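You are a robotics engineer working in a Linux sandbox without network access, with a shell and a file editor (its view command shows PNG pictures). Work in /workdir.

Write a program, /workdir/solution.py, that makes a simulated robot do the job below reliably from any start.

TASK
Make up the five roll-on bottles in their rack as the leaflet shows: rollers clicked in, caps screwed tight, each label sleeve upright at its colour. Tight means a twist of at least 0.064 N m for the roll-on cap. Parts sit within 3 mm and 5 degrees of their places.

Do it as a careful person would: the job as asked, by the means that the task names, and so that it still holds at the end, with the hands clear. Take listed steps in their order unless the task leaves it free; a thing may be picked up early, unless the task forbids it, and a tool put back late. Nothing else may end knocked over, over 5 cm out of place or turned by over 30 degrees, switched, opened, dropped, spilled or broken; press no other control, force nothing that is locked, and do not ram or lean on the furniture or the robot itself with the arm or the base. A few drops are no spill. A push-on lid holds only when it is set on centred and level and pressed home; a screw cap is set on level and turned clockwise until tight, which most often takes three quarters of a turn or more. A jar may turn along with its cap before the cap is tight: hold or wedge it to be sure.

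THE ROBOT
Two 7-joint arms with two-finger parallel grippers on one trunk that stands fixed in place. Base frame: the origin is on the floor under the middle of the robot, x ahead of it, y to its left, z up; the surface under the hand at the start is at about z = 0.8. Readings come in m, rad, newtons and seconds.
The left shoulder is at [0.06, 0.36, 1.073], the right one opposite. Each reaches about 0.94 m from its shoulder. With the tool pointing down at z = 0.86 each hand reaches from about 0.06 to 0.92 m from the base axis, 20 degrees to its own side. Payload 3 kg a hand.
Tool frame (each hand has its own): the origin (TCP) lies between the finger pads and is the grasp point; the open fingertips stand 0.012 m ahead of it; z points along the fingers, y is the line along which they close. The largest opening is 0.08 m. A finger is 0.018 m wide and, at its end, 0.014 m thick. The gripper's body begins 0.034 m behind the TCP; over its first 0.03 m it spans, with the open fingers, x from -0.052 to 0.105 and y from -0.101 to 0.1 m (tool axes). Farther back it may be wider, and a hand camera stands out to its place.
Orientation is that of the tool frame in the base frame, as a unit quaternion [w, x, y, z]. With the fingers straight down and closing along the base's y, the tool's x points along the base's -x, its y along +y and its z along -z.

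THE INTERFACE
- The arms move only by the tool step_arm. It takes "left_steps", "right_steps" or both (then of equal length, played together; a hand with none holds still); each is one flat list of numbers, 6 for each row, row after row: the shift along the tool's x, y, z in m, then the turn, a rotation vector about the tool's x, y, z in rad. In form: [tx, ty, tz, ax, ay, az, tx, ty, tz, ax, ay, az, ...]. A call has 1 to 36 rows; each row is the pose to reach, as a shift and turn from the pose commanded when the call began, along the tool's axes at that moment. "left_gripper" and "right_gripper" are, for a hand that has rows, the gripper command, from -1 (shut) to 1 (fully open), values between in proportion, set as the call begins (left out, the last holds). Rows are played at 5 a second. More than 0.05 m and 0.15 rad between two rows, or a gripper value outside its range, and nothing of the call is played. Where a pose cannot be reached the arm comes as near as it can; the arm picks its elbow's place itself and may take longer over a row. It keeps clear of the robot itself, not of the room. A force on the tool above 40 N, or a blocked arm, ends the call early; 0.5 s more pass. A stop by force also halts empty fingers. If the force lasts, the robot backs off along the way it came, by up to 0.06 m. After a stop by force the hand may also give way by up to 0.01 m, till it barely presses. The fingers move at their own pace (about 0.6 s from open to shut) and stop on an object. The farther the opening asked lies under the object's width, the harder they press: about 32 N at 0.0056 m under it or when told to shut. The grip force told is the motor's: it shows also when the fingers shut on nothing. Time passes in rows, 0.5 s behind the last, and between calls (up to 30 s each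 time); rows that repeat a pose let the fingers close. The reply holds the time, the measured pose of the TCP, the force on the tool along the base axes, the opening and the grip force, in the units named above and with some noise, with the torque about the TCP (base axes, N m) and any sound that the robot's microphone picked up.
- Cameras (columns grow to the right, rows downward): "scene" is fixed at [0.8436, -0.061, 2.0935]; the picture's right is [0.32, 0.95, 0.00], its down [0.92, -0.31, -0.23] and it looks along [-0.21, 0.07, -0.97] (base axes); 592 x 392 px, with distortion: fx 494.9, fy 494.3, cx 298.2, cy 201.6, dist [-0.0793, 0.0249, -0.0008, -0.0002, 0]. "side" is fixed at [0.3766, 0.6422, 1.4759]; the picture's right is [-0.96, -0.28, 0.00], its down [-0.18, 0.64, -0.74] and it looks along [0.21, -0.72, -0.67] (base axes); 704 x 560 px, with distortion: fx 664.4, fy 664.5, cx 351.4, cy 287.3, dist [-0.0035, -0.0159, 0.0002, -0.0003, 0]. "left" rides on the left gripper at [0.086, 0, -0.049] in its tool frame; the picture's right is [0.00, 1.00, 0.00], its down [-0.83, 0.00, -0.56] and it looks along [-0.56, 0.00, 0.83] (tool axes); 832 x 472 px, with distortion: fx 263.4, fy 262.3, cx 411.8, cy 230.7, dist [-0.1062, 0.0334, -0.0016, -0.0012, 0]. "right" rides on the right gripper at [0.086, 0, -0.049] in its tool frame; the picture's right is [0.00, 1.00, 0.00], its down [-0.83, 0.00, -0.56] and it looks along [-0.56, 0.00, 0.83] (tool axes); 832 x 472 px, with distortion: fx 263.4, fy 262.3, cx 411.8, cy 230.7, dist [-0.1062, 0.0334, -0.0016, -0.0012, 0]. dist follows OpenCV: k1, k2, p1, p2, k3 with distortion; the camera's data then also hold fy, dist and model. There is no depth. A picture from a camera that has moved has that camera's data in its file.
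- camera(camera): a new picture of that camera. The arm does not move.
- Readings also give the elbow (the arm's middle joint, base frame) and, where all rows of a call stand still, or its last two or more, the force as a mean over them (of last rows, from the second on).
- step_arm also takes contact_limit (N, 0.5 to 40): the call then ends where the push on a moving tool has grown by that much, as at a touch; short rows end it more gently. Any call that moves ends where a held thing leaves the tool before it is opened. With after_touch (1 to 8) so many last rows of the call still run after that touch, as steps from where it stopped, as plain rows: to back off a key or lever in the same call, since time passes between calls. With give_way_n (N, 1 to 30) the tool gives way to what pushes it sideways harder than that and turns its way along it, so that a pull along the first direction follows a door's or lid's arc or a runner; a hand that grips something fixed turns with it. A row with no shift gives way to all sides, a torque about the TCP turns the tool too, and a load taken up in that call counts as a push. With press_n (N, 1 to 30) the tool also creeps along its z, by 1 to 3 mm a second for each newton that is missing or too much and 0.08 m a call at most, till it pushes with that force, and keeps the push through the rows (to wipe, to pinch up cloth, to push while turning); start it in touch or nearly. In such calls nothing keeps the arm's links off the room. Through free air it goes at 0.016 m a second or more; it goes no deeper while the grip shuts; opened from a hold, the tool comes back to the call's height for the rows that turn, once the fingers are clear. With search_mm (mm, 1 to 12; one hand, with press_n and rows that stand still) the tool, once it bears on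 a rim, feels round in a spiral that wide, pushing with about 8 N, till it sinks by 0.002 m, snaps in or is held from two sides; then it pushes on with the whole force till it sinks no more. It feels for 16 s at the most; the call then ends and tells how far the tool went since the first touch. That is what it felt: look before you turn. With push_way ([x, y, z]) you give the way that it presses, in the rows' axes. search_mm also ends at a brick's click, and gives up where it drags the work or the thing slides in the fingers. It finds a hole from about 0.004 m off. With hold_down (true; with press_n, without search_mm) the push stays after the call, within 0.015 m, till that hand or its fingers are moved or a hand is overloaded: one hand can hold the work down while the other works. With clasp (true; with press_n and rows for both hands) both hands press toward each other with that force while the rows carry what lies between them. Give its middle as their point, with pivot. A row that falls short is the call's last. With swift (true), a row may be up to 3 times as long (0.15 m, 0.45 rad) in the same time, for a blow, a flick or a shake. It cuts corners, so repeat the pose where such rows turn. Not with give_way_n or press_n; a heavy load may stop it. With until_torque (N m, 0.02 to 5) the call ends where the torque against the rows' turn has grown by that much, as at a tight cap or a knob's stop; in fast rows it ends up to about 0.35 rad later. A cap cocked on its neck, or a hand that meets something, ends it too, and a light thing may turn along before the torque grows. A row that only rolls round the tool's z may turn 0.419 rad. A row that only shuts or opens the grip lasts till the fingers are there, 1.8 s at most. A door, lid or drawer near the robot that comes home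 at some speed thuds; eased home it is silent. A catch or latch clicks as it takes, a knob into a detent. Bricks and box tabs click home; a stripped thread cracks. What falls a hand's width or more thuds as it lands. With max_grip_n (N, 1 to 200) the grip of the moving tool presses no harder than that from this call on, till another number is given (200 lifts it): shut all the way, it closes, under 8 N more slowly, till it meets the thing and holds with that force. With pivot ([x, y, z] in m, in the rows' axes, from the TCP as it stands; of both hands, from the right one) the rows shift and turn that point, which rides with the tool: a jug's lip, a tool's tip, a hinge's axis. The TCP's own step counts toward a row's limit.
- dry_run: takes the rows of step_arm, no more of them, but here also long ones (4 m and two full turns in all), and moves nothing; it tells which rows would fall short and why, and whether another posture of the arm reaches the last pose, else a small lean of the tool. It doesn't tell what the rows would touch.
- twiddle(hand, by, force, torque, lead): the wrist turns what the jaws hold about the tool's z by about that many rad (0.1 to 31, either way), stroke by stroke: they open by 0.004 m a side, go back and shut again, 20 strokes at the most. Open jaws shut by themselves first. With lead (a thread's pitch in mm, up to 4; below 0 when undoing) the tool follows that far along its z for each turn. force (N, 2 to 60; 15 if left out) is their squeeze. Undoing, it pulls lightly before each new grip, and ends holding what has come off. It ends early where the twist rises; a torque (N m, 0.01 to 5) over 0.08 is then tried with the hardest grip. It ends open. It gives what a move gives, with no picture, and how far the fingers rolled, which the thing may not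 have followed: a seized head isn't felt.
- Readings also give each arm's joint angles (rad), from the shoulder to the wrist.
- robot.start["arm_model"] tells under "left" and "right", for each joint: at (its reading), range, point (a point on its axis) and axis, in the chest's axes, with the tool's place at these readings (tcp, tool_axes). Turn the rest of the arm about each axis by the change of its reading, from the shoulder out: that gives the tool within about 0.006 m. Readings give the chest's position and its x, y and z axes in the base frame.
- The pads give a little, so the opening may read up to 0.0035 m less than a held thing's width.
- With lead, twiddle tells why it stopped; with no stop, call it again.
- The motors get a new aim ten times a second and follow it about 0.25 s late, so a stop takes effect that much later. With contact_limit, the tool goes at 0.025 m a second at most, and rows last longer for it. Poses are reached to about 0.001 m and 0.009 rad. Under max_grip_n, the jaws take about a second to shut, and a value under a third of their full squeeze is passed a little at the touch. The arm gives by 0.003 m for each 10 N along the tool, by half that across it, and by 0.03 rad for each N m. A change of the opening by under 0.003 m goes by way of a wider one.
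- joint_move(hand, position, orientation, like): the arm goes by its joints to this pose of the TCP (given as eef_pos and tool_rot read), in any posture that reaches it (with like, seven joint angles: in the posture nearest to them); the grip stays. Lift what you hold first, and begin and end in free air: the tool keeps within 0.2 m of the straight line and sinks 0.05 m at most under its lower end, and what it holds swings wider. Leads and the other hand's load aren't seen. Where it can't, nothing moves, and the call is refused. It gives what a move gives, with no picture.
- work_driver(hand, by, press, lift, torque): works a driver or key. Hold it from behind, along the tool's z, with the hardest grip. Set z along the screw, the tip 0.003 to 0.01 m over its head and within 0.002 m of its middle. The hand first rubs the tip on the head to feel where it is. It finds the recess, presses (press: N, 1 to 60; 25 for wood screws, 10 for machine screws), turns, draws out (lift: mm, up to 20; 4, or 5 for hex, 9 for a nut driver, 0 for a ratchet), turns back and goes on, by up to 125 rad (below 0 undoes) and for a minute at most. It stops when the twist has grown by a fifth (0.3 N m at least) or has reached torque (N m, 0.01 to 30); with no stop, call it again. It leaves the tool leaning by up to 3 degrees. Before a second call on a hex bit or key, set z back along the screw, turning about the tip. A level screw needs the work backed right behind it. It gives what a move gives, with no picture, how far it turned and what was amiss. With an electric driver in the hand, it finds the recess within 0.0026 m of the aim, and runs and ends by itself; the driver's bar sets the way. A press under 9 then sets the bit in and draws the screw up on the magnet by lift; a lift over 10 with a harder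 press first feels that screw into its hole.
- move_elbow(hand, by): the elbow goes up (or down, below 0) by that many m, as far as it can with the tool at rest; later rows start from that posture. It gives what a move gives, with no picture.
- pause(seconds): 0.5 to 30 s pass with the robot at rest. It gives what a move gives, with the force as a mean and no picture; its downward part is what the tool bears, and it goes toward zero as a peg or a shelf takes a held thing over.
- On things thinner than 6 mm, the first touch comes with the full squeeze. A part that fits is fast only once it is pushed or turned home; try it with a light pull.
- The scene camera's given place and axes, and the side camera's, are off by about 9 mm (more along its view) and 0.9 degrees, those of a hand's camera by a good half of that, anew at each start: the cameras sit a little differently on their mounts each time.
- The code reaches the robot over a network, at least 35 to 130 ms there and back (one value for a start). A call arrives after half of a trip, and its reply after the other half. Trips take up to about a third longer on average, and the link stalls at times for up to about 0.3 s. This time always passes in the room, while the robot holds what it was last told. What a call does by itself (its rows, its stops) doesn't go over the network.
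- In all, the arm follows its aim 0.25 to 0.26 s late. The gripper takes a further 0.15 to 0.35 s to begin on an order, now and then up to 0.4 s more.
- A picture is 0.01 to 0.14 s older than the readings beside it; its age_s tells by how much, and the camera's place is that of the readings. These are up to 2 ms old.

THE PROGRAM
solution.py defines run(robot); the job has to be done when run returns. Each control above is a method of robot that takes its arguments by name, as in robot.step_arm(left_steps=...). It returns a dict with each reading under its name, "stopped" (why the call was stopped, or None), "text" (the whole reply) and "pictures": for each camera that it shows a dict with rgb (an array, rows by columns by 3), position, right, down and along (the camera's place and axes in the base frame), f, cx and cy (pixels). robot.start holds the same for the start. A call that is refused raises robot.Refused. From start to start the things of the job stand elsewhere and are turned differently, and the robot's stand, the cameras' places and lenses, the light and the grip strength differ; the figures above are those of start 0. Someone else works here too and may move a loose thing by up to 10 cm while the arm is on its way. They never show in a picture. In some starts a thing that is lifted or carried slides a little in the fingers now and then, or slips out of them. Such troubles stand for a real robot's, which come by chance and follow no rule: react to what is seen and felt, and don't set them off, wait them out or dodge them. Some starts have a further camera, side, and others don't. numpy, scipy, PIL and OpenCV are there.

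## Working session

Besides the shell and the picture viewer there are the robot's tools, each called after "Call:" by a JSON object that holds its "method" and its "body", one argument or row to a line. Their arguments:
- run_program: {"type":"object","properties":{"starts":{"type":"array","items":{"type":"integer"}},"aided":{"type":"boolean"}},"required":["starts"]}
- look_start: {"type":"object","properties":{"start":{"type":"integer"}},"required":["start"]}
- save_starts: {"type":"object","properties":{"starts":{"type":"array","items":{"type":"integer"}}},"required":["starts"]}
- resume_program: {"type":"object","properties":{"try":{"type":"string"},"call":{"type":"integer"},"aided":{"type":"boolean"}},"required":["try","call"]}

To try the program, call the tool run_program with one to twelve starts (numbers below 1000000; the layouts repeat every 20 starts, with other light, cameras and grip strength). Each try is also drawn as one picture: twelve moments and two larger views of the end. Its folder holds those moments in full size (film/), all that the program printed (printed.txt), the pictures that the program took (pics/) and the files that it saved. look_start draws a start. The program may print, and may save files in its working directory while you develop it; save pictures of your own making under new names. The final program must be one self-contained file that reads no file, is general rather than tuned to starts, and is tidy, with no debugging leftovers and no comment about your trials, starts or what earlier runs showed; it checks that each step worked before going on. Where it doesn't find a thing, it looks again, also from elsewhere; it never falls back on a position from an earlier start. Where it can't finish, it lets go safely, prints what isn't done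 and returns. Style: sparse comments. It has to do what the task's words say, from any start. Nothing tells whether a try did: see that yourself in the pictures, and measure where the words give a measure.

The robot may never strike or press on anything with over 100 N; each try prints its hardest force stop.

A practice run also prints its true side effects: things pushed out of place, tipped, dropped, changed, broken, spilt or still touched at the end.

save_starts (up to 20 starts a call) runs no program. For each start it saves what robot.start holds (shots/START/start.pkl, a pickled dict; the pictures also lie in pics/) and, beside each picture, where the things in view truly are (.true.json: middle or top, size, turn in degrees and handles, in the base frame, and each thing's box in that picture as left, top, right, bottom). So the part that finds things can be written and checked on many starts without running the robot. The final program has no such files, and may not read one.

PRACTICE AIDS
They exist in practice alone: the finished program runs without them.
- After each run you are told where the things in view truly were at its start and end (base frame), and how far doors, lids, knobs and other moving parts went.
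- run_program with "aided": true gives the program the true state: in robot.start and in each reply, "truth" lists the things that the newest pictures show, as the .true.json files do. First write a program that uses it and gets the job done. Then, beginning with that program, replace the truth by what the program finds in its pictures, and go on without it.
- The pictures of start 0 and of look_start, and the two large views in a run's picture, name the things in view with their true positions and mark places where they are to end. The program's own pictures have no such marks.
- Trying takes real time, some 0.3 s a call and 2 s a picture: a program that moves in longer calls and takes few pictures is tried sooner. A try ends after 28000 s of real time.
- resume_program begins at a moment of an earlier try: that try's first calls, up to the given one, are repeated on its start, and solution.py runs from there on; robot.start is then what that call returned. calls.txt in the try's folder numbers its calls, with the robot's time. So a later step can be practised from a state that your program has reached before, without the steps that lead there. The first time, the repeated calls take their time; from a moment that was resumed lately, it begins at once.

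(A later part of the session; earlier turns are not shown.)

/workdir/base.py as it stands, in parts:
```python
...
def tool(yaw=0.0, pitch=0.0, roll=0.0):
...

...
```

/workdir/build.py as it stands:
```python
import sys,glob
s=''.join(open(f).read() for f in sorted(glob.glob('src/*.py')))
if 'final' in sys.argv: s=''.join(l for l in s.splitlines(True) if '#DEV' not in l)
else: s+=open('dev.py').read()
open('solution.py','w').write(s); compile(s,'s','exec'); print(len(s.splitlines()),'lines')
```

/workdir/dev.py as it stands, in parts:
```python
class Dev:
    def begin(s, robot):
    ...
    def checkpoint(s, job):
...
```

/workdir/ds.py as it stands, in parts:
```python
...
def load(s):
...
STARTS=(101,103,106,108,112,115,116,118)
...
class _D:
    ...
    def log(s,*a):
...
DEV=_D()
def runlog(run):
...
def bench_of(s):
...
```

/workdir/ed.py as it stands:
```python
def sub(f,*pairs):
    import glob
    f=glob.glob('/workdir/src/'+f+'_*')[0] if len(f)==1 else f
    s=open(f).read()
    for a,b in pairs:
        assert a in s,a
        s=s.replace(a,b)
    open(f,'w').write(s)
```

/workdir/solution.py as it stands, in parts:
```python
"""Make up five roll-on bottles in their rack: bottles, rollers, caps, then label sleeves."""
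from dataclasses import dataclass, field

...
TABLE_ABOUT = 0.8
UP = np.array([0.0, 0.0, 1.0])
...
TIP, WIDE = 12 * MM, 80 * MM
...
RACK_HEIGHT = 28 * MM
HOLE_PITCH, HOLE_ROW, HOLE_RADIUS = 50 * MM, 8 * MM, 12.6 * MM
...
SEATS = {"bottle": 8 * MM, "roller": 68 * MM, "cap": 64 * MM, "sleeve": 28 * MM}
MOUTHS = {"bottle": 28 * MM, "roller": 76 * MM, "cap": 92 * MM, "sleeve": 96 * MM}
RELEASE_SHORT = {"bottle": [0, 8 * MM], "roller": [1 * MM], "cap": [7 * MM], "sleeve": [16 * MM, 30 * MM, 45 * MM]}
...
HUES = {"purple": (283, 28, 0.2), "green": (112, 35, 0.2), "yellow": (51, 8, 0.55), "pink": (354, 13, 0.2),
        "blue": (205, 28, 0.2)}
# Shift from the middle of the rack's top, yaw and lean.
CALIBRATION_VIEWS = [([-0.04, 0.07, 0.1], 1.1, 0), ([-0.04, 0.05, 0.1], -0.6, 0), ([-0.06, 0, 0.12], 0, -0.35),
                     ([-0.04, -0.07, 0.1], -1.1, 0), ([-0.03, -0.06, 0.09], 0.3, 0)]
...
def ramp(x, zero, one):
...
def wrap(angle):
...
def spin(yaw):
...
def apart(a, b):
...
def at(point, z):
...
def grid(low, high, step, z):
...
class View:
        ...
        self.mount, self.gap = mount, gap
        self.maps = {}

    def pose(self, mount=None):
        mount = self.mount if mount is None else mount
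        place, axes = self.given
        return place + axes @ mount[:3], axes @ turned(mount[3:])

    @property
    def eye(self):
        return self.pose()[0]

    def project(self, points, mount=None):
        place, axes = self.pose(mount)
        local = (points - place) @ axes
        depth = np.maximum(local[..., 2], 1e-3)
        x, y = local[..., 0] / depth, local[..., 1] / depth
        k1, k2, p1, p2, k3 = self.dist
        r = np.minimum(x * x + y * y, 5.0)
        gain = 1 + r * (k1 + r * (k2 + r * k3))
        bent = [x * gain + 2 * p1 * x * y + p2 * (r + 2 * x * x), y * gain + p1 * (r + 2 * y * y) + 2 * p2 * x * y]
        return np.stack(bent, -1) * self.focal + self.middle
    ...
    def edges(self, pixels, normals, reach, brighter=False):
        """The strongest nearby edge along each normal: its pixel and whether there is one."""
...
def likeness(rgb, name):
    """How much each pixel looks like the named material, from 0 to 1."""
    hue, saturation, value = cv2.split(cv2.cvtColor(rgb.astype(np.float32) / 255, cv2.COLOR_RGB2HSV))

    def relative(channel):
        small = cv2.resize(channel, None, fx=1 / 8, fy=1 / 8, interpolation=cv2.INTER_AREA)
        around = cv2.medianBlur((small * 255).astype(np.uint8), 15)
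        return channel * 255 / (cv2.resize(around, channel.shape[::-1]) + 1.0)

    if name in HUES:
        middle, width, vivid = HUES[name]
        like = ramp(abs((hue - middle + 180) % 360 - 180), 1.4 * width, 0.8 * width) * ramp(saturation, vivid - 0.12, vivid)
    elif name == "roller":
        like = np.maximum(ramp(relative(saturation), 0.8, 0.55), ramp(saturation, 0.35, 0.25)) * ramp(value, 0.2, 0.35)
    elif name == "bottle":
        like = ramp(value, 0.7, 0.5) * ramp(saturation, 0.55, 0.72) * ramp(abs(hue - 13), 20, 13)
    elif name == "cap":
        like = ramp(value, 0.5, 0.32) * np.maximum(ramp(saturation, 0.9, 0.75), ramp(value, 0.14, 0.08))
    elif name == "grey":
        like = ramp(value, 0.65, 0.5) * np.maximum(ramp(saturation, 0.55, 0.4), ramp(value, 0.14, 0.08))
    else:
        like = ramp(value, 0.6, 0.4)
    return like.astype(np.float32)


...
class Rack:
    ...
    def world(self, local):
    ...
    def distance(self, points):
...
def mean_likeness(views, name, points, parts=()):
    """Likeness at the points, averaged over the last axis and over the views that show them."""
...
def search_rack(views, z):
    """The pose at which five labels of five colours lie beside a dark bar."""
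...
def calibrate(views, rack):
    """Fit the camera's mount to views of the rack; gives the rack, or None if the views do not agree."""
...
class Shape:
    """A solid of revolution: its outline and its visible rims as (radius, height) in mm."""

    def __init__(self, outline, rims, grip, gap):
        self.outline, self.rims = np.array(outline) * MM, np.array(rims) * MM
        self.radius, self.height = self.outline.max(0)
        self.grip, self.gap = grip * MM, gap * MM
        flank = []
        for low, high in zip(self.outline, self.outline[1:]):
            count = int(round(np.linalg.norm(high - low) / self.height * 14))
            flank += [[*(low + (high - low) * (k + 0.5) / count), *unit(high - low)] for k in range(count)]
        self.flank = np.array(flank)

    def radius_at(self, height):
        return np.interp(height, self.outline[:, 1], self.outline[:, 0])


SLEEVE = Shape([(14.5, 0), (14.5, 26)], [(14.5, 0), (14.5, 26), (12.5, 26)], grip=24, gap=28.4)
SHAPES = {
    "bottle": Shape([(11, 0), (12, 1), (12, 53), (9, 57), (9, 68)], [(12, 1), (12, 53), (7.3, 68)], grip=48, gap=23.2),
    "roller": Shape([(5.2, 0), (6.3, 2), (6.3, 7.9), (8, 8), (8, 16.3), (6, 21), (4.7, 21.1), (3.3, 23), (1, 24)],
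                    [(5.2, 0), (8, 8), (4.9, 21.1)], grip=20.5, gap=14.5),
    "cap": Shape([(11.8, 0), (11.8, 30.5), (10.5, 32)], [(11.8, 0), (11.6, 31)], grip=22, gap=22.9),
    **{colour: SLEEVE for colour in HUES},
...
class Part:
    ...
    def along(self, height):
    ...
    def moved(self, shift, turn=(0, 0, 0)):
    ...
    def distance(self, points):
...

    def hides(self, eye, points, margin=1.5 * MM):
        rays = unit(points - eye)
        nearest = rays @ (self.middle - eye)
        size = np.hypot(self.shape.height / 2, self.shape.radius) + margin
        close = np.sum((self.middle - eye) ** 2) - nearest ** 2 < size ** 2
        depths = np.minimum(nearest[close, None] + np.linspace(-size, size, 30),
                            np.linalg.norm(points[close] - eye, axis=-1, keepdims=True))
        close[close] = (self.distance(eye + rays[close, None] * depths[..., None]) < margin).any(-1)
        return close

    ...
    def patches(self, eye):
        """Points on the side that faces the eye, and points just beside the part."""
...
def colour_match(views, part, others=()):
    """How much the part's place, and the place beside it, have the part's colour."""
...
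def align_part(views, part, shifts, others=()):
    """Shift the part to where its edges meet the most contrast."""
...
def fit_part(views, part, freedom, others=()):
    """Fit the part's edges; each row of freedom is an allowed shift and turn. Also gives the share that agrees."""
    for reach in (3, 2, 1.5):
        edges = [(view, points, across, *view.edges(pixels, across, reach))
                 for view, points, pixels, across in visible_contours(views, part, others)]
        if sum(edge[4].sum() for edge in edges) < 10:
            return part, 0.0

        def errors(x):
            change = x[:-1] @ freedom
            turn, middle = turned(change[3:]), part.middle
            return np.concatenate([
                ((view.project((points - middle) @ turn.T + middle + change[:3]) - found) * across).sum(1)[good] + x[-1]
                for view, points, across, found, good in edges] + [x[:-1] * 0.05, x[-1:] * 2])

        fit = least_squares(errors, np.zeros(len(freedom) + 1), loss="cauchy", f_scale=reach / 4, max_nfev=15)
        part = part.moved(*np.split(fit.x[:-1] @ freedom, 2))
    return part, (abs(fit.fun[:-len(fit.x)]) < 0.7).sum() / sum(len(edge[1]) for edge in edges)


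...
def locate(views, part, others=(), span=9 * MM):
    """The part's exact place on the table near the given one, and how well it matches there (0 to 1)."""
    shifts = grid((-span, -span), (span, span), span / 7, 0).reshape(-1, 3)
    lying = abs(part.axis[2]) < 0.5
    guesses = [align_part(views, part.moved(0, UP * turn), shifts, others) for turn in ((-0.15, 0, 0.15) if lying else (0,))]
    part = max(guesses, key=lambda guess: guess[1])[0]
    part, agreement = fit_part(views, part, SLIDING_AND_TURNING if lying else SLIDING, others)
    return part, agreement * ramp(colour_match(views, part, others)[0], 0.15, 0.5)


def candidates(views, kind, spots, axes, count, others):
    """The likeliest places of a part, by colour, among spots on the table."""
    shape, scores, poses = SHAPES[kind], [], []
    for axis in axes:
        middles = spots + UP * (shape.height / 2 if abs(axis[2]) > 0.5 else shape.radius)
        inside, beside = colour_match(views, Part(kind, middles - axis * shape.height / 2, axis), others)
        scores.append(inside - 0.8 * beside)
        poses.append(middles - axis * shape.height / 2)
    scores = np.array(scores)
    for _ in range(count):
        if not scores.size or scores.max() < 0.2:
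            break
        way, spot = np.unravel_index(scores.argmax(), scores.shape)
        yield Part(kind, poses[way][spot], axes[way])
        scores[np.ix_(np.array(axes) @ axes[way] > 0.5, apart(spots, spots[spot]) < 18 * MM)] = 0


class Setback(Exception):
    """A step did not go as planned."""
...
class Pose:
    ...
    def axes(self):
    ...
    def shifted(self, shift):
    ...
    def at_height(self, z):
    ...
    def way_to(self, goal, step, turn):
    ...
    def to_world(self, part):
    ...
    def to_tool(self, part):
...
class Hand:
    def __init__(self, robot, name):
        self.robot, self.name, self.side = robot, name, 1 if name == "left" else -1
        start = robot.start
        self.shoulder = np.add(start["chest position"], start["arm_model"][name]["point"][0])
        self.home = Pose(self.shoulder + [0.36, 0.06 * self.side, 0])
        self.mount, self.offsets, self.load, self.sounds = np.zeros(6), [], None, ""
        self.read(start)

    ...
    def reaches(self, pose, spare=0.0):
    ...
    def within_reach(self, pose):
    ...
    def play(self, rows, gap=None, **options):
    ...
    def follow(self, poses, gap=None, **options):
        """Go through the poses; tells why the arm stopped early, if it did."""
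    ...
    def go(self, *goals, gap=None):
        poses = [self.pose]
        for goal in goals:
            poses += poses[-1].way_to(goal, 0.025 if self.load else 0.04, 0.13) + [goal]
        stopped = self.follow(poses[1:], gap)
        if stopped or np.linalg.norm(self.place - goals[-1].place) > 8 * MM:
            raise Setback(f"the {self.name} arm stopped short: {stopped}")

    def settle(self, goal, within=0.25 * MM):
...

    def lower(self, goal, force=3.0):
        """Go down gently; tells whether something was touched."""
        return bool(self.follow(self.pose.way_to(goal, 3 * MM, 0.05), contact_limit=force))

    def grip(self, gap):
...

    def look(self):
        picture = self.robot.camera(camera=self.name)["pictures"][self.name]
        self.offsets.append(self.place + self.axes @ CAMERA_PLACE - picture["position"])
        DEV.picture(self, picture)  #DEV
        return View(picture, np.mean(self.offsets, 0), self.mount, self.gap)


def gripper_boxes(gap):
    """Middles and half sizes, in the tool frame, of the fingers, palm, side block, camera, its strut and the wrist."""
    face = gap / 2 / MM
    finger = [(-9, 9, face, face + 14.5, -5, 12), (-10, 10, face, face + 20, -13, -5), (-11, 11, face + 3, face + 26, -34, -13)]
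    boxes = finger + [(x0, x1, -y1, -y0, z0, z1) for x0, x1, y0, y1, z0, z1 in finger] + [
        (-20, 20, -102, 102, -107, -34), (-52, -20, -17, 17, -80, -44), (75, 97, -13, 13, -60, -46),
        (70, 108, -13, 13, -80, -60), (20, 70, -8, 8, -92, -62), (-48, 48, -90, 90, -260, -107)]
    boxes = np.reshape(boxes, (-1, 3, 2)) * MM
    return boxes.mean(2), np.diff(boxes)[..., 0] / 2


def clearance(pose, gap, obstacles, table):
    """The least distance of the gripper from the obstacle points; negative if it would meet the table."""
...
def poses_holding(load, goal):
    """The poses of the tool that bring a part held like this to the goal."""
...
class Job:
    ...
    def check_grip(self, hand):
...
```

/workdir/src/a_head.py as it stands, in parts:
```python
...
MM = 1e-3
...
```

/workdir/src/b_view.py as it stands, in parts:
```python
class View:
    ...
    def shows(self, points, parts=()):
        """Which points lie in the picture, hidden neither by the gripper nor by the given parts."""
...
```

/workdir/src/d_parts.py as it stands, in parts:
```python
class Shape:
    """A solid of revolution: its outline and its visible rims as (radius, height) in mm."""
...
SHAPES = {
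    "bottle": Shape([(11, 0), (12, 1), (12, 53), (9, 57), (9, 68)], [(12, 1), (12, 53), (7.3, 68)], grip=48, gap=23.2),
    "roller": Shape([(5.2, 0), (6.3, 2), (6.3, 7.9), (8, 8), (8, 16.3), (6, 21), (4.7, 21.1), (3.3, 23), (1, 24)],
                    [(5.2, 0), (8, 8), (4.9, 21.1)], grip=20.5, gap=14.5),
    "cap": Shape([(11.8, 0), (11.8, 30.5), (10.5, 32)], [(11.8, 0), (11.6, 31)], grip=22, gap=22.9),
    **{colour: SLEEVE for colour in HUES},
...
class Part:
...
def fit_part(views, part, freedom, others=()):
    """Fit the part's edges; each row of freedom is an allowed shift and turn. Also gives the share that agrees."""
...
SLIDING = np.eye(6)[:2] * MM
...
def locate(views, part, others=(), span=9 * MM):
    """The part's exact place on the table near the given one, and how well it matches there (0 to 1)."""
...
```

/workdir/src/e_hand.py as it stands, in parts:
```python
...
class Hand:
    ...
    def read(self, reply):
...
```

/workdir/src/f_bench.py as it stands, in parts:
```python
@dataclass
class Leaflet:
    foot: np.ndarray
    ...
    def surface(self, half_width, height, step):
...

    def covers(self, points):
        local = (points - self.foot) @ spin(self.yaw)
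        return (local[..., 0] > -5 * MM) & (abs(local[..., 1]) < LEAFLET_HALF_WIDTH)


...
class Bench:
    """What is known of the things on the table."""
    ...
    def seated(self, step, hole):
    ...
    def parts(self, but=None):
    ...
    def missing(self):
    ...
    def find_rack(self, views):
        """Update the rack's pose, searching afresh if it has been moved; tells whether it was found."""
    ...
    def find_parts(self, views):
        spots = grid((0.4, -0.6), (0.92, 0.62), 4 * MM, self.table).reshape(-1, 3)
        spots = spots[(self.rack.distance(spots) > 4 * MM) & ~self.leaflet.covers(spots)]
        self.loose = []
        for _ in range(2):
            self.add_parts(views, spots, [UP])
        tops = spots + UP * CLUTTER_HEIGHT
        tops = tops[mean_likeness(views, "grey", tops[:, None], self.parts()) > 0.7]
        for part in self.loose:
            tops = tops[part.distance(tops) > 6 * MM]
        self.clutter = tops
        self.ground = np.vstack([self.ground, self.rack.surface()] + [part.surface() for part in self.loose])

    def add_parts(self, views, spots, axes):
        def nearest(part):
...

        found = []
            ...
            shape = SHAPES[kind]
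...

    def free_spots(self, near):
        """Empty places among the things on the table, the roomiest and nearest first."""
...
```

View /workdir/tmp/m.png

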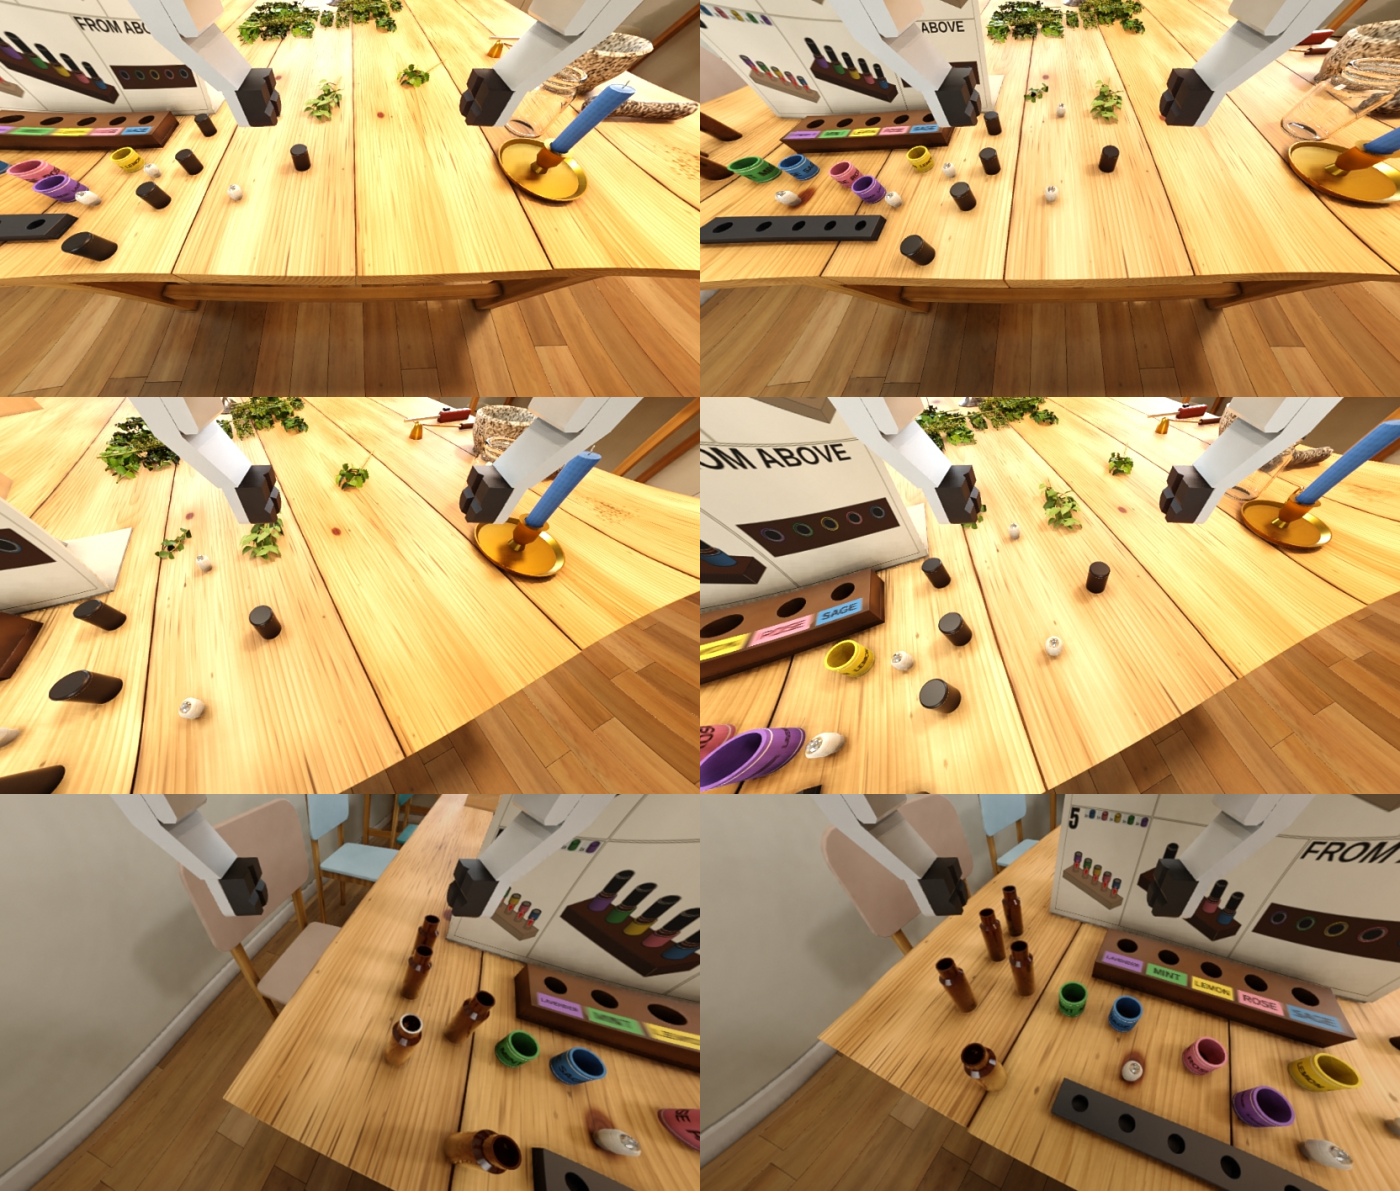

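```bash
cd /workdir && python - <<'E'
exec(open('/workdir/ds.py').read())
import re
P,S=runlog('015_start103');D={'bottle':[],'roller':[],'cap':[]}
for l in open('runs/015_start103/out.txt'):
    m=re.match(r'#\d+ p(\d+) sight (\w+) \[([^\]]*)\]',l)
    if m and m[2] in D and int(m[1])<79: D[m[2]].append((P[int(m[1])],np.array(m[3].split(),float)*MM))
for s in STARTS:
    V,rack,T=load(s)
    for v in V['left'][7:]+V['right'][7:]:
        for k,f in T:
            if k in D and np.linalg.norm(v.eye-f)<.175 and v.shows(Part(k,f).surface()).all(): D[k].append((v,locate([v],Part(k,f),(),2*MM)[0].foot))
def mk(k,p):
    if k=='bottle': return Shape([(p[6]-1,0),(p[0],1),(p[0],p[1]),(p[2],p[3]),(p[2],p[5])],[(p[6],1),(p[0],p[1]),(p[4],p[5])],48,23)
    if k=='cap': return Shape([(p[0],0),(p[0],p[1]),(p[2],32)],[(p[0],0),(p[3],p[4])],22,23)
    return Shape([(p[0],0),(p[1],2),(p[1],p[2]-.1),(p[3],p[2]),(p[3],p[4]),(p[5],p[6]),(p[7]-.2,p[6]+.1),(3.3,23),(1,24)],[(p[0],0),(p[3],p[2]),(p[7],p[6]+.1)],20,14)
for k,p in (('bottle',[12,53,9,57,7.3,68,12]),('roller',[5.2,6.3,8,8,16.3,6,21,4.9]),('cap',[11.8,30.5,10.5,11.6,31])):
    data=D[k][:26];p=np.array(p,float)
    def f(p):
        SHAPES[k]=mk(k,p);return np.mean([fit_part([v],Part(k,x),SLIDING)[1] for v,x in data])
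    best=f(p);b0=best
    for st in (.6,.3):
        for i in range(len(p)):
            for sg in (1,-1):
                while True:
                    q=p.copy();q[i]+=sg*st;g=f(q)
                    if g>best+.004: best,p=g,q
                    else: break
    print(k,len(data),round(b0,3),round(best,3),p,flush=True)
E
```

```text
bottle 26 0.587 0.732 [12.  51.5  9.6 57.   7.3 68.  11.4]
roller 26 0.724 0.766 [ 5.2  6.3  8.   8.  17.5  6.3 21.   4.9]
cap 17 0.847 0.887 [11.8 31.1 10.5 12.2 30.4]
```

```bash
cd /workdir
python - <<'E'
from ed import sub
sub('d',('''    def __init__(self, outline, rims, grip, gap):''','''    def __init__(self, outline, rims, grip, agreement):'''),
("self.grip, self.gap = grip * MM, gap * MM","self.grip, self.agreement = grip * MM, agreement"),
('''    """A solid of revolution: its outline and its visible rims as (radius, height) in mm."""''','''    """A solid of revolution: outline and rims as (radius, height) in mm, grip height, usual share of visible edges."""'''),
("grip=24, gap=28.4","grip=24, agreement=0.8"),
("[(11, 0), (12, 1), (12, 53), (9, 57), (9, 68)], [(12, 1), (12, 53), (7.3, 68)], grip=48, gap=23.2","[(10.6, 0), (12, 1.5), (12, 51.6), (9.5, 57), (9.5, 68)], [(11.4, 1), (12, 51.6), (7.3, 68)],\n                    grip=48, agreement=0.66"),
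("(8, 16.3), (6, 21)","(8, 17), (6.2, 21)"),("grip=20.5, gap=14.5","grip=20.5, agreement=0.72"),
("[(11.8, 0), (11.8, 30.5), (10.5, 32)], [(11.8, 0), (11.6, 31)], grip=22, gap=22.9","[(11.8, 0), (12, 30.5), (10.5, 32)], [(11.8, 0), (12, 30.5)], grip=24, agreement=0.87"),
('''    return part, agreement * ramp(colour_match(views, part, others)[0], 0.15, 0.5)''','''    inside, beside = colour_match(views, part, others)
    return part, agreement * ramp(inside - 0.5 * beside, 0.05, 0.3)'''),
("and how well it matches there (0 to 1).","and how well it matches there."),
('''    return part, (abs(fit.fun[:-len(fit.x)]) < 0.7).sum() / sum(len(edge[1]) for edge in edges)''','''    return part, (abs(fit.fun[:-len(fit.x)]) < 0.7).sum() / sum(len(edge[1]) for edge in edges) / part.shape.agreement'''),
("Also gives the share that agrees.","A true match scores about 1."),
('''def candidates(''','''def locate_held(views, part, tool):
    """The pose of a part that may have slid and swung between the pads of a tool with these axes."""
    shifts = grid((-14 * MM, -14 * MM), (14 * MM, 14 * MM), MM, 0).reshape(-1, 3)[:, [0, 2, 1]] @ tool.T
    guesses = [align_part(views, part.moved(0, tool[:, 1] * turn), shifts) for turn in np.linspace(-0.6, 0.6, 17)]
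    freedom = np.vstack([np.eye(6)[:3] * MM, np.r_[0, 0, 0, tool[:, 1] / 20]])
    fits = [fit_part(views, guess, freedom) for guess, _ in sorted(guesses, key=lambda guess: -guess[1])[:3]]
    return max(fits, key=lambda fit: fit[1])


def candidates('''))
sub('b',('''ramp(saturation, vivid - 0.12, vivid)''','''\\
            ramp(saturation - 0.15 * (value > 0.97), vivid - 0.12, vivid)'''),
('''like = ramp(value, 0.7, 0.5) * ramp(saturation, 0.55, 0.72) * ramp(abs(hue - 13), 20, 13)''','''like = np.maximum(ramp(value, 0.7, 0.5), ramp(relative(value), 0.85, 0.65))
        like *= ramp(saturation, 0.55, 0.72) * ramp(abs(hue - 13), 20, 13)'''),
('''like = ramp(value, 0.5, 0.32) * np.maximum(''','''like = np.maximum(ramp(value, 0.45, 0.3), ramp(relative(value), 0.7, 0.5))
        like *= np.maximum('''))
sub('e',("[(-9, 9, face, face + 14.5, -5, 12), (-10, 10, face, face + 20, -13, -5), (-11, 11, face + 3, face + 26, -34, -13)]",
"[(-9, 9, face, face + 14.5, -5, 12), (-10, 10, face, face + 17.5, -9, -5),\n              (-10, 10, face, face + 21, -14, -9), (-11, 11, face + 3, face + 26, -34, -14)]"),
("self.pose.way_to(goal, 3 * MM, 0.05)","self.pose.way_to(goal, step, 0.05)"),("def lower(self, goal, force=3.0):","def lower(self, goal, force=3.0, step=3 * MM):"),
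('''        self.home = Pose''','''        self.home = Pose'''))
sub('f',('''        self.loose = []
        for _ in range(2):
            self.add_parts(views, spots, [UP])
''','''        known, self.loose = self.loose, []
        self.add_parts(views, known, 0.85)
        for least in (0.85, 0.7):
            self.add_parts(views, self.guess_parts(views, spots, [UP]), least)
'''))
s=open('src/f_bench.py').read()
i=s.index('    def add_parts');j=s.index('    def free_spots')
s=s[:i]+'''    def guess_parts(self, views, spots, axes):
        for kind, count in Counter(self.missing()).items():
            shape = SHAPES[kind]
            tall = shape.height if axes[0][2] else 2 * shape.radius
            front = [[-0.7 * shape.radius, 0, z * tall] for z in (0.3, 0.8)]
            likely = spots[mean_likeness(views, kind, spots[:, None] + front, self.parts()) > 0.2]
            yield from candidates(views, kind, likely, axes, 4 + 2 * count, self.parts())

    def add_parts(self, views, guesses, least):
        def nearest(part):
            return sorted(views, key=lambda view: np.linalg.norm(view.eye - part.foot))[:4]

        found = [locate(nearest(part), part, self.parts()) for part in guesses]
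        for part, match in sorted(found, key=lambda pair: -pair[1]):
            if match > 0.45 and part.kind in self.missing() and not any(other.overlaps(part) for other in self.parts()):
                part, match = locate(nearest(part), part, self.parts(), 3 * MM)
                DEV.log('found', part.kind, part.foot * 1e3, part.axis, least, match)  #DEV
                if match > least:
                    self.loose.append(part)

    def disturbed(self, view, near):
        """Whether a part that should be in plain view has gone from its place."""
        for part in self.loose:
            others = self.parts(part)
            if apart(part.foot, near) < 0.17 and view.shows(part.patches(view.eye)[0], others).all():
                if colour_match([view], part, others)[0] < 0.1:
                    DEV.log('GONE', part.kind, part.foot * 1e3)  #DEV
                    return True
        return False

'''+s[j:]
open('src/f_bench.py','w').write(s)
sub('d',('''    def hides(self''','''    def overlaps(self, other):
        return self.distance(np.vstack([other.surface(), other.middle])).min() < -3 * MM

    def hides(self'''))
sub('a',("from dataclasses","from collections import Counter\nfrom dataclasses"))
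E
cat > src/g_job.py <<'E'
def grasp_of(kind, slant=0.0, height=None, aside=0.0):
    """A part in the tool frame, held at the given height and slanted against the fingers."""
    axis = np.array([-np.sin(slant), 0, -np.cos(slant)])
    return Part(kind, -axis * (height or SHAPES[kind].grip) + aside * np.cross([0, 1, 0], axis), axis)


def grasps_for(part):
    """The ways to hold a part, best first."""
    return [grasp_of(part.kind, slant) for slant in (0, 0.2, -0.2, 0.35)]


def opening(kind):
    return 2 * SHAPES[kind].radius + 7 * MM


class Job:
    def __init__(self, robot):
        self.hands = [Hand(robot, "left"), Hand(robot, "right")]
        self.active, self.bench = None, None
        self.surveys, self.just_surveyed = 0, True

    @property
    def table(self):
        return self.bench.table if self.bench else TABLE_ABOUT

    def other(self, hand):
        return self.hands[hand is self.hands[0]]

    def safe_height(self, hand, lean=0.0):
        hanging = max(TIP, hand.load.surface()[:, 2].max()) if hand.load else TIP
        tallest = MOUTHS["sleeve"] if self.bench and any(self.bench.done) else SHAPES["bottle"].height
        return self.table + tallest + 15 * MM + hanging + 0.03 * max(abs(hand.pose.lean), abs(lean))

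    def rise(self, hand):
        if hand.place[2] < self.safe_height(hand) - 5 * MM:
            hand.go(hand.pose.at_height(self.safe_height(hand)))

    def cross(self, hand, goal, gap=None):
        """Go up, across and gently down to the goal."""
        start, safe = hand.pose, self.safe_height(hand, goal.lean)
        hand.go(start.at_height(max(safe, start.place[2])), goal.at_height(max(safe, goal.place[2])), gap=gap)
        if goal.place[2] < safe and hand.lower(goal, step=5 * MM):
            raise Setback(f"something is in the {hand.name} hand's way")

    def park(self, hand):
        if np.linalg.norm(hand.place - hand.home.place) > 0.02:
            self.cross(hand, hand.home)

    def travel(self, hand, goal, gap=None):
        self.park(self.other(hand))
        self.active = hand
        self.cross(hand, goal, gap)

    def look_from(self, hand, place, yaw=0.0, lean=0.0):
        self.travel(hand, hand.within_reach(Pose(np.array(place), yaw, lean)), None if hand.load else WIDE)
        return hand.look()

    def sweep(self, hand):
        x, z, yaw = SWEEPS[self.surveys % len(SWEEPS)]
        return [self.look_from(hand, [x, hand.side * y, self.table + z], hand.side * yaw) for y in (0.35, 0.21, 0.07)]

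    def feel_rack(self, hand, rack):
        """Touch the rack's top with the shut fingers to learn its height."""
        spot = min(rack.world([[-0.09, 0, 0], [0.09, 0, 0]]), key=lambda point: apart(point, hand.shoulder))
        self.travel(hand, Pose(spot + UP * (TIP + 0.02)), 0)
        touched = hand.lower(Pose(spot + UP * (TIP - 0.02)))
        DEV.log('rack height', (hand.place[2] - TIP) * 1e3)  #DEV
        if not touched:
            raise Setback("the rack is not where it was seen")
        return Rack(at(rack.top, hand.place[2] - TIP), rack.yaw)

    def get_bearings(self):
        """Find the rack, calibrate both hand cameras on it and take stock of the table."""
        views, close_views, height = [], [], None
        for hand in self.hands:
            hand.mount = np.zeros(6)
            sweep = self.sweep(hand)
            rack = search_rack(sweep, height or TABLE_ABOUT + RACK_HEIGHT)
            if rack is None:
                raise Setback("the rack is not in sight")
            if height is None:
                rack = self.feel_rack(hand, rack)
                height = rack.top[2]
            close = [self.look_from(hand, rack.top + shift, yaw, lean) for shift, yaw, lean in CALIBRATION_VIEWS]
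            rack = calibrate(close + sweep[-1:], rack)
            DEV.log('calibrated', hand.name, hand.mount * 1e3, rack and rack.top * 1e3, rack and np.degrees(rack.yaw))  #DEV
            if rack is None:
                raise Setback("the views of the rack do not agree")
            views, close_views = views + sweep, close_views + close
        self.bench = Bench(rack, close_views)
        DEV.log('leaflet', (self.bench.leaflet.foot - rack.top) * 1e3, self.bench.leaflet.yaw)  #DEV
        self.bench.find_parts(views)

    def survey(self):
        self.surveys += 1
        views = self.sweep(self.active)
        if not self.active.load:
            views += self.sweep(self.other(self.active))
        if not self.bench.find_rack(views):
            raise Setback("the rack is not in sight")
        self.bench.find_parts(views)
        self.just_surveyed = True

    def plan(self, hand, load, goal, least=2.5 * MM):
        """The roomiest pose that has the load at the goal, or None."""
        obstacles, best, found = self.bench.obstacles(goal), -np.inf, None
        for pose in sorted(map(hand.unwound, poses_holding(load, goal)), key=lambda pose: abs(pose.yaw)):
            twist = 3 * MM * abs(pose.yaw)
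            if AMPLE_ROOM - twist > best and hand.reaches(pose) and hand.reaches(pose.shifted(UP * 0.08), -5 * MM):
                room = clearance(pose, opening(load.kind), obstacles, self.table)
                if room > least and min(room, AMPLE_ROOM) - twist > best:
                    best, found = min(room, AMPLE_ROOM) - twist, pose
        return found

    def plan_grasp(self, hand, part):
        return next((load for load in grasps_for(part) if self.plan(hand, load, part)), None)

    def plan_insertion(self, hand, load, step, hole):
        """The pose in which to let go of a part at its hole; a sleeve slides the last of the way by itself."""
        seat = self.bench.seated(step, hole)
        poses = (self.plan(hand, load, seat.moved(UP * short), 1.5 * MM) for short in RELEASE_SHORT[step])
        return next(filter(None, poses), None)

    def plan_spot(self, hand, load, near, taker, keep_clear=None):
        """A free place to stand the load, at which the taker can grip it squarely."""
        for spot in self.bench.free_spots(near):
            goal = Part(load.kind, spot)
            if (keep_clear or self.bench.rack).distance(spot) > 0.04 and taker.reaches(Pose(goal.middle), 0.01) \
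                    and self.plan(hand, load, goal, 5 * MM) and self.plan(taker, grasp_of(load.kind), goal, 5 * MM):
                return goal
        raise Setback("there is no free spot on the table")

    def sight(self, hand, part):
        """Look at a loose part again and note exactly where it is."""
        view = hand.look()
        found, match = locate([view], part, self.bench.parts(part))
        DEV.log('sight', part.kind, found.foot * 1e3, (found.foot - part.foot) * 1e3, match)  #DEV
        if match < 0.6:
            raise Setback(f"the {part.name} is not where it was seen")
        part.foot, part.axis = found.foot, found.axis
        return view

    def pick(self, hand, part, load):
        def aim():
            return required(self.plan(hand, load, part, 1.5 * MM), f"there is no room to grip the {part.name}")

        self.travel(hand, aim().at_height(self.safe_height(hand, aim().lean)), opening(part.kind))
        view = self.sight(hand, part)
        if not self.just_surveyed and self.bench.disturbed(view, part.foot):
            raise Setback("things have been moved")
        self.just_surveyed = False
        pose = aim()
        above = pose.at_height(part.surface()[:, 2].max() + TIP + 8 * MM)
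        hand.go(pose.at_height(hand.place[2]), above)
        hand.settle(above, MM)
        if hand.lower(pose, step=4 * MM):
            raise Setback(f"something is in the way at the {part.name}")
        self.sight(hand, part)
        hand.settle(Pose(part.foot - pose.axes @ load.foot, pose.yaw, pose.lean), 0.5 * MM)
        hand.grip(0)
        hand.load = Part(part.kind, hand.pose.to_tool(part).foot * [1, 0, 1], load.axis)
        DEV.log('load', hand.load.foot * 1e3, load.axis, hand.gap * 1e3)  #DEV
        self.bench.loose.remove(part)
        hand.check_grip()
        self.load_has_slid(hand, hand.look())  #DEV

    def load_has_slid(self, hand, view):
        hand.check_grip()
        expected = hand.pose.to_world(hand.load)
        found, match = fit_part([view], expected, SLIDING)
        DEV.log('held', expected.kind, (found.foot - expected.foot) @ hand.axes * 1e3, match, hand.gap * 1e3)  #DEV
        return match < 0.55 or apart(found.foot, expected.foot) > 1.6 * MM

    def inspect(self, hand):
        """Measure with both cameras how the load sits in the fingers."""
        helper = self.other(hand)
        place = np.array([min(0.62, self.bench.rack.top[0] - 0.06), 0.05 * hand.side, self.safe_height(hand)])
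        self.travel(hand, Pose(place, 0.3 * hand.side))
        self.cross(helper, Pose(place + [-0.05, -0.19 * hand.side, 0.03], 1.3 * hand.side), WIDE)
        hand.play(np.zeros((1, 6)))
        hand.check_grip()
        found, match = locate_held([hand.look(), helper.look()], hand.pose.to_world(hand.load), hand.axes)
        DEV.log('INSPECT', hand.load.foot * 1e3, hand.load.axis, hand.pose.to_tool(found).foot * 1e3, hand.pose.to_tool(found).axis, match)  #DEV
        if match > 0.5:
            hand.load = hand.pose.to_tool(found)
            hand.load.foot[1] = 0

    def release(self, hand):
        hand.grip(opening(hand.load.kind))
        hand.load = None

    def set_down(self, hand, goal):
        for attempt in range(3):
            pose = required(self.plan(hand, hand.load, goal, MM), f"there is no room to set the {goal.name} down")
            self.travel(hand, pose.shifted(UP * 0.015))
            if attempt == 2 or not self.load_has_slid(hand, hand.look()):
                break
            self.inspect(hand)
        hand.lower(pose.shifted(UP * -2 * MM), 2)
        if hand.place[2] > pose.place[2] + 8 * MM:
            raise Setback("the spot is not free")
        self.release(hand)
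        self.bench.loose.append(goal)

    def relay(self, hand, part, taker, keep_clear=None):
        load = required(self.plan_grasp(hand, part), f"there is no room to grip the {part.name}")
        goal = self.plan_spot(hand, load, part.foot, taker, keep_clear)
        DEV.log('RELAY', hand.name, part.kind, part.foot * 1e3, goal.foot * 1e3)  #DEV
        self.pick(hand, part, load)
        self.set_down(hand, goal)

    def hover(self, hand, step, hole):
        """Bring the load over its hole, allowing for slides and for a moved rack; gives the pose for letting go."""
        for attempt in range(4):
            pose = required(self.plan_insertion(hand, hand.load, step, hole), f"there is no room to put in the {step}")
            foot = pose.to_world(hand.load).foot
            self.travel(hand, pose.shifted(UP * (self.table + MOUTHS[step] + 0.018 - foot[2])))
            view = hand.look()
            if not self.bench.find_rack([view]):
                raise Setback("the rack is not in sight")
            if self.load_has_slid(hand, view) and attempt < 2:
                self.inspect(hand)
            elif apart(self.bench.rack.hole(hole), foot) < 4 * MM:
                return pose.shifted(at(self.bench.rack.hole(hole) - foot, 0))
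        raise Setback("the rack keeps moving")

    def insert(self, hand, step, hole):
        for nudges in ([(0, 0)], [(0, 0), (0.7, 0), (-0.7, 0), (0, 0.7), (0, -0.7)]):
            pose = self.hover(hand, step, hole)
            depth = self.table + MOUTHS[step] - pose.to_world(hand.load).foot[2]
            for nudge in nudges:
                aim = pose.shifted(spin(pose.yaw) @ at(nudge, 0) * MM)
                entry = aim.shifted(UP * (depth + 2.5 * MM))
                if hand.lower(entry):
                    break
                hand.settle(entry)
                touched = hand.lower(aim.shifted(UP * (0 if step == "sleeve" else -4 * MM)))
                short = hand.place[2] - pose.place[2]
                DEV.log('short', short * 1e3, touched)  #DEV
                if short < 4 * MM:
                    return
                hand.go(entry.shifted(UP * 2 * MM))
            self.inspect(hand)
        raise Setback(f"the {step} does not go in")

    def press_top(self, hand, seat, force):
        """Press on a part with the shut fingers; gives how far it stands proud of its seat."""
        home = Pose(seat.along(seat.shape.height + TIP), hand.pose.yaw)
        hand.go(hand.pose.at_height(home.place[2] + 0.012), home.shifted(UP * 0.012))
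        hand.grip(0)
        hand.lower(home.shifted(UP * -0.015), force)
        DEV.log('proud', seat.kind, (hand.place[2] - home.place[2]) * 1e3, hand.sounds[-20:])  #DEV
        return hand.place[2] - home.place[2]

    def stroke_limits(self, hand, place, obstacles):
        def free(yaw):
            pose = Pose(place, yaw)
            return hand.reaches(pose, -8 * MM) and clearance(pose, opening("cap"), obstacles, self.table) > 3 * MM

        return [way * 0.1 * next(k for k in range(18) if k == 17 or not free(way * 0.1 * (k + 1))) for way in (1, -1)]

    def screw_cap(self, hand, hole):
        """Turn the cap stroke by stroke, pressing it down so that the bottle stays put in the rack."""
        seat = self.bench.seated("cap", hole)
        first, last = self.stroke_limits(hand, seat.along(CAP_GRIP), self.bench.obstacles(seat))
        DEV.log('yaws', first, last)  #DEV
        place, total = seat.foot, 0.0
        while first - last > 0.3 and total < 2 * CAP_TURN:
            height = seat.foot[2] + CAP_GRIP + CAP_LEAD * max(0, CAP_TURN - total)
            start = Pose(at(place, height), first)
            hand.go(start)
            hand.settle(start, 0.45 * MM)
            hand.grip(0)
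            stroke = first - last
            turns = np.r_[np.zeros(5), np.linspace(0, stroke, int(stroke / 0.2) + 2)[1:]]
            press = 7 if total + stroke < CAP_TURN - 0.5 else 18
            stopped = hand.play(np.outer(turns, np.eye(6)[5]), press_n=press, until_torque=CAP_TORQUE)
            if not stopped:
                hand.play(np.zeros((5, 6)), press_n=1)
            total += first - hand.pose.yaw
            DEV.log('stroke', total, hand.place * 1e3, stopped)  #DEV
            hand.grip(opening("cap"))
            if stopped:
                return "torque" in stopped
        return False

    def install(self, hand, part, load, step, hole):
        DEV.log('INSTALL', hand.name, step, hole, part.foot * 1e3, load.axis)  #DEV
        self.pick(hand, part, load)
        self.insert(hand, step, hole)
        self.release(hand)
        seat = self.bench.seated(step, hole)
        if step == "cap":
            self.screw_cap(hand, hole)
            self.press_top(hand, seat, 3)
        if step == "roller":
            self.press_top(hand, seat, 12)
        self.bench.done[hole].append(step)
        self.travel(hand, Pose(at(seat.foot, self.safe_height(hand))), 0.05)
        view = hand.look()
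        self.bench.find_rack([view])
        seat = self.bench.seated(step, hole)
        found, agreement = fit_part([view], seat, np.eye(6)[2:3] * MM, self.bench.parts(seat))
        DEV.log('seated', step, hole, (found.foot - seat.foot) * 1e3, agreement, colour_match([view], found)[0])  #DEV

    def serves(self, hand, rack, hole, spare=0.0):
        return hand.reaches(Pose(rack.hole(hole) + UP * 0.06), spare)

    def in_reach(self, rack, spare):
        return all(any(self.serves(hand, rack, hole, spare) for hand in self.hands)
                   and self.bench.leaflet.distance(rack.hole(hole)) > 0.036 + spare for hole in range(5))

    def pull_rack(self):
        """Slide the rack the least distance that brings every hole within reach and clear of the leaflet."""
        bench = self.bench
        shifts = sorted(grid((-0.04, -0.04), (0, 0.04), 2 * MM, 0).reshape(-1, 3), key=np.linalg.norm)
        goals = (Rack(bench.rack.top + shift, bench.rack.yaw) for shift in shifts if np.linalg.norm(shift) < 0.042)
        goal = required(next((goal for goal in goals if self.in_reach(goal, 8 * MM)), None), "the rack is out of reach")
        DEV.log('PULL', (goal.top - bench.rack.top) * 1e3)  #DEV
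        for part in list(bench.loose):
            if goal.distance(part.surface()).min() < 6 * MM:
                hand = min(self.hands, key=lambda hand: apart(hand.shoulder, part.foot))
                self.relay(hand, part, hand, goal)

        def hold(hole):
            if hole % 1:
                return Pose(bench.rack.hole(hole) + UP * 3 * MM, wrap(2 * bench.rack.yaw + np.pi) / 2)
            return Pose(bench.rack.hole(hole) + UP * (0.062 if "cap" in bench.done[hole] else 0.04), 0.3)

        # Pinch the wood between two holes, or else take hold of a bottle that stands in one.
        holds = [hole for hole in (2, 1, 3, 0, 4) if bench.done[hole]] or [1.5, 2.5, 0.5, 3.5]
        hole, hand = required(next(((hole, hand) for hole in holds for hand in self.hands
                                    if hand.reaches(hold(hole), -4 * MM)), None), "the rack is out of reach")
        gap, lift = (HOLE_PITCH - 14 * MM, UP * 0.013) if hole % 1 else (opening("bottle"), UP * 0.035)
        self.travel(hand, hold(hole).shifted(UP * 0.05), gap)
        bench.find_rack([hand.look()])
        if apart(hold(hole).place, hand.place) > 5 * MM:
            raise Setback("the rack has been moved")
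        hand.go(hold(hole).shifted(lift))
        hand.settle(hold(hole).shifted(lift))
        if hand.lower(hold(hole)):
            raise Setback("the fingers miss their hold on the rack")
        hand.grip(0)
        hand.follow(hand.pose.way_to(hold(hole).shifted(goal.top - bench.rack.top), 4 * MM, 0.1), contact_limit=15)
        hand.grip(gap)
        self.rise(hand)
        bench.rack = goal
        bench.find_rack([hand.look()])

    def advance(self, step):
        """Put one more part of this step in its place, or bring one to the hand that can."""
        bench, choices = self.bench, []
        wanted = {hole: bench.seated(step, hole).kind for hole in range(5) if step not in bench.done[hole]}
        for part in [part for part in bench.loose if part.kind in wanted.values()]:
            grasps = {hand: load for hand in self.hands if (load := self.plan_grasp(hand, part))}
            for hole in [hole for hole, kind in wanted.items() if kind == part.kind]:
                takers = [hand for hand in self.hands if self.serves(hand, bench.rack, hole)]
                for (hand, load), taker in product(grasps.items(), takers):
                    cost = 8 * (taker is not hand) + 20 * abs(load.axis[0]) + len(grasps) + len(takers) \
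                        + 0.5 * (hand is not self.active) + apart(taker.shoulder, bench.rack.hole(hole)) \
                        - apart(self.other(hand).shoulder, part.foot)
                    choices.append((cost, hand, part, load, taker, hole))
        _, hand, part, load, taker, hole = min(required(choices, f"no {step} is within reach"), key=lambda c: c[0])
        if taker is hand and (not load.axis[0] or self.plan_insertion(hand, load, step, hole)):
            self.install(hand, part, load, step, hole)
        else:
            self.relay(hand, part, taker)

    def next_step(self):
        return next((step for step in SEATS if any(step not in done for done in self.bench.done)), None)

    def recover(self):
        """Look at the table afresh and put down what is still in the hand."""
        hand = self.active
        if hand.load is None and hand.gap > 5 * MM:
            hand.grip(hand.gap + 4 * MM)
        self.survey()
        if hand.load:
            self.inspect(hand)
            self.set_down(hand, self.plan_spot(hand, hand.load, hand.place, hand))
            self.survey()

    def work(self):
        upset = False
        for _ in range(MOST_SETBACKS):
            try:
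                if self.bench is None:
                    self.surveys += upset
                    self.get_bearings()
                    if self.bench.missing():
                        self.survey()
                else:
                    self.recover()
                while step := self.next_step():
                    DEV.checkpoint(self)  #DEV
                    if not self.in_reach(self.bench.rack, 0):
                        self.pull_rack()
                    self.advance(step)
                break
            except Setback as setback:
                DEV.log('SETBACK', setback)  #DEV
                print(f"Setback: {setback}")
                upset = True
        self.park(self.active)
        DEV.log('END', self.bench.done)  #DEV


def run(robot):
    DEV.begin(robot)  #DEV
    Job(robot).work()
E
python - <<'E'
from ed import sub
sub('a',("# Shift from the middle","CAP_GRIP, CAP_TURN, CAP_LEAD, CAP_TORQUE = 26 * MM, 4 * np.pi, 3 * MM / (2 * np.pi), 0.11\nAMPLE_ROOM, MOST_SETBACKS = 12 * MM, 6\n# Distance ahead, height over the table and outward yaw of the hand in successive surveys.\nSWEEPS = [(0.57, 0.19, 0), (0.65, 0.17, 0.4), (0.53, 0.16, -0.3)]\n# Shift from the middle"))
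sub('e',('''@dataclass
class Pose:''','''def required(found, complaint):
    if not found:
        raise Setback(complaint)
    return found


@dataclass
class Pose:'''),('''    def look(self):''','''    def check_grip(self):
        if self.gap < self.load.shape.radius:
            name, self.load = self.load.name, None
            raise Setback(f"the {name} is not in the fingers")

    def look(self):'''),
('''            poses += poses[-1].way_to(goal, 0.025 if self.load else 0.04, 0.13) + [goal]''','''            poses += poses[-1].way_to(goal, 0.025 if self.load else 0.04, 0.13) + [goal]'''))
sub('d',('''    @property
    def middle(self):''','''    @property
    def name(self):
        return f"{self.kind} sleeve" if self.kind in HUES else self.kind

    @property
    def middle(self):'''))
sub('f',('''    def covers(self, points):''','''    def distance(self, point):
        return (self.foot - point) @ spin(self.yaw)[:, 0]

    def covers(self, points):'''))
E
python build.py; python -m pyflakes solution.py 2>&1 | head; python - <<'E'
exec(open('/workdir/ds.py').read())
for s in STARTS:
    V,rack,T=load(s);t=time.time();M=[];DEV.log=lambda *a:M.append((a[-1],a[1],a[-2]))
    b=Bench(rack,V['left'][3:7]+V['right'][3:7]);t1=time.time()
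    b.find_parts(V['left'][:3]+V['right'][:3]);t2=time.time()
    print(s,np.array([(b.leaflet.foot-rack.top)[0]*1e3,b.leaflet.yaw]),b.missing(),[k for k,f in T if min([9]+[apart(p.foot,f) for p in b.loose if p.kind==k])>.002],'%.1f %.1f'%(t1-t,t2-t1),['%.2f %s'%m[:2] for m in sorted(M) if m[2]<.8])
P,S=runlog('015_start103')
for vs in (P[:3]+P[8:11],P[16:22]):
    b=bench_of(S[0][1]);b.loose=[];b.find_rack(vs);M=[];b.find_parts(vs);print(b.missing(),['%.2f %s'%m[:2] for m in sorted(M) if m[2]<.8])
E
```

```text
1273 lines
python3.13: No module named pyflakes
101 [74.   -0.02] [] [] 1.1 8.0 ['1.02 roller']
103 [59.   -0.03] [] [] 0.9 6.0 []
106 [75.5  -0.02] [] [] 1.0 9.4 ['0.75 bottle', '0.77 bottle', '0.82 green']
108 [53.   -0.02] [] [] 1.2 5.9 []
112 [54.5   0.03] [] [] 1.1 9.0 ['0.78 bottle', '0.80 bottle', '0.81 green']
115 [60.5  -0.02] [] [] 1.1 7.7 ['0.80 cap']
116 [62.   -0.05] [] [] 1.0 7.0 ['0.82 purple']
118 [62.   -0.02] [] [] 1.1 7.4 ['0.81 green', '0.82 pink']
['roller'] ['0.54 roller']
[] ['0.84 bottle', '0.85 bottle']
```

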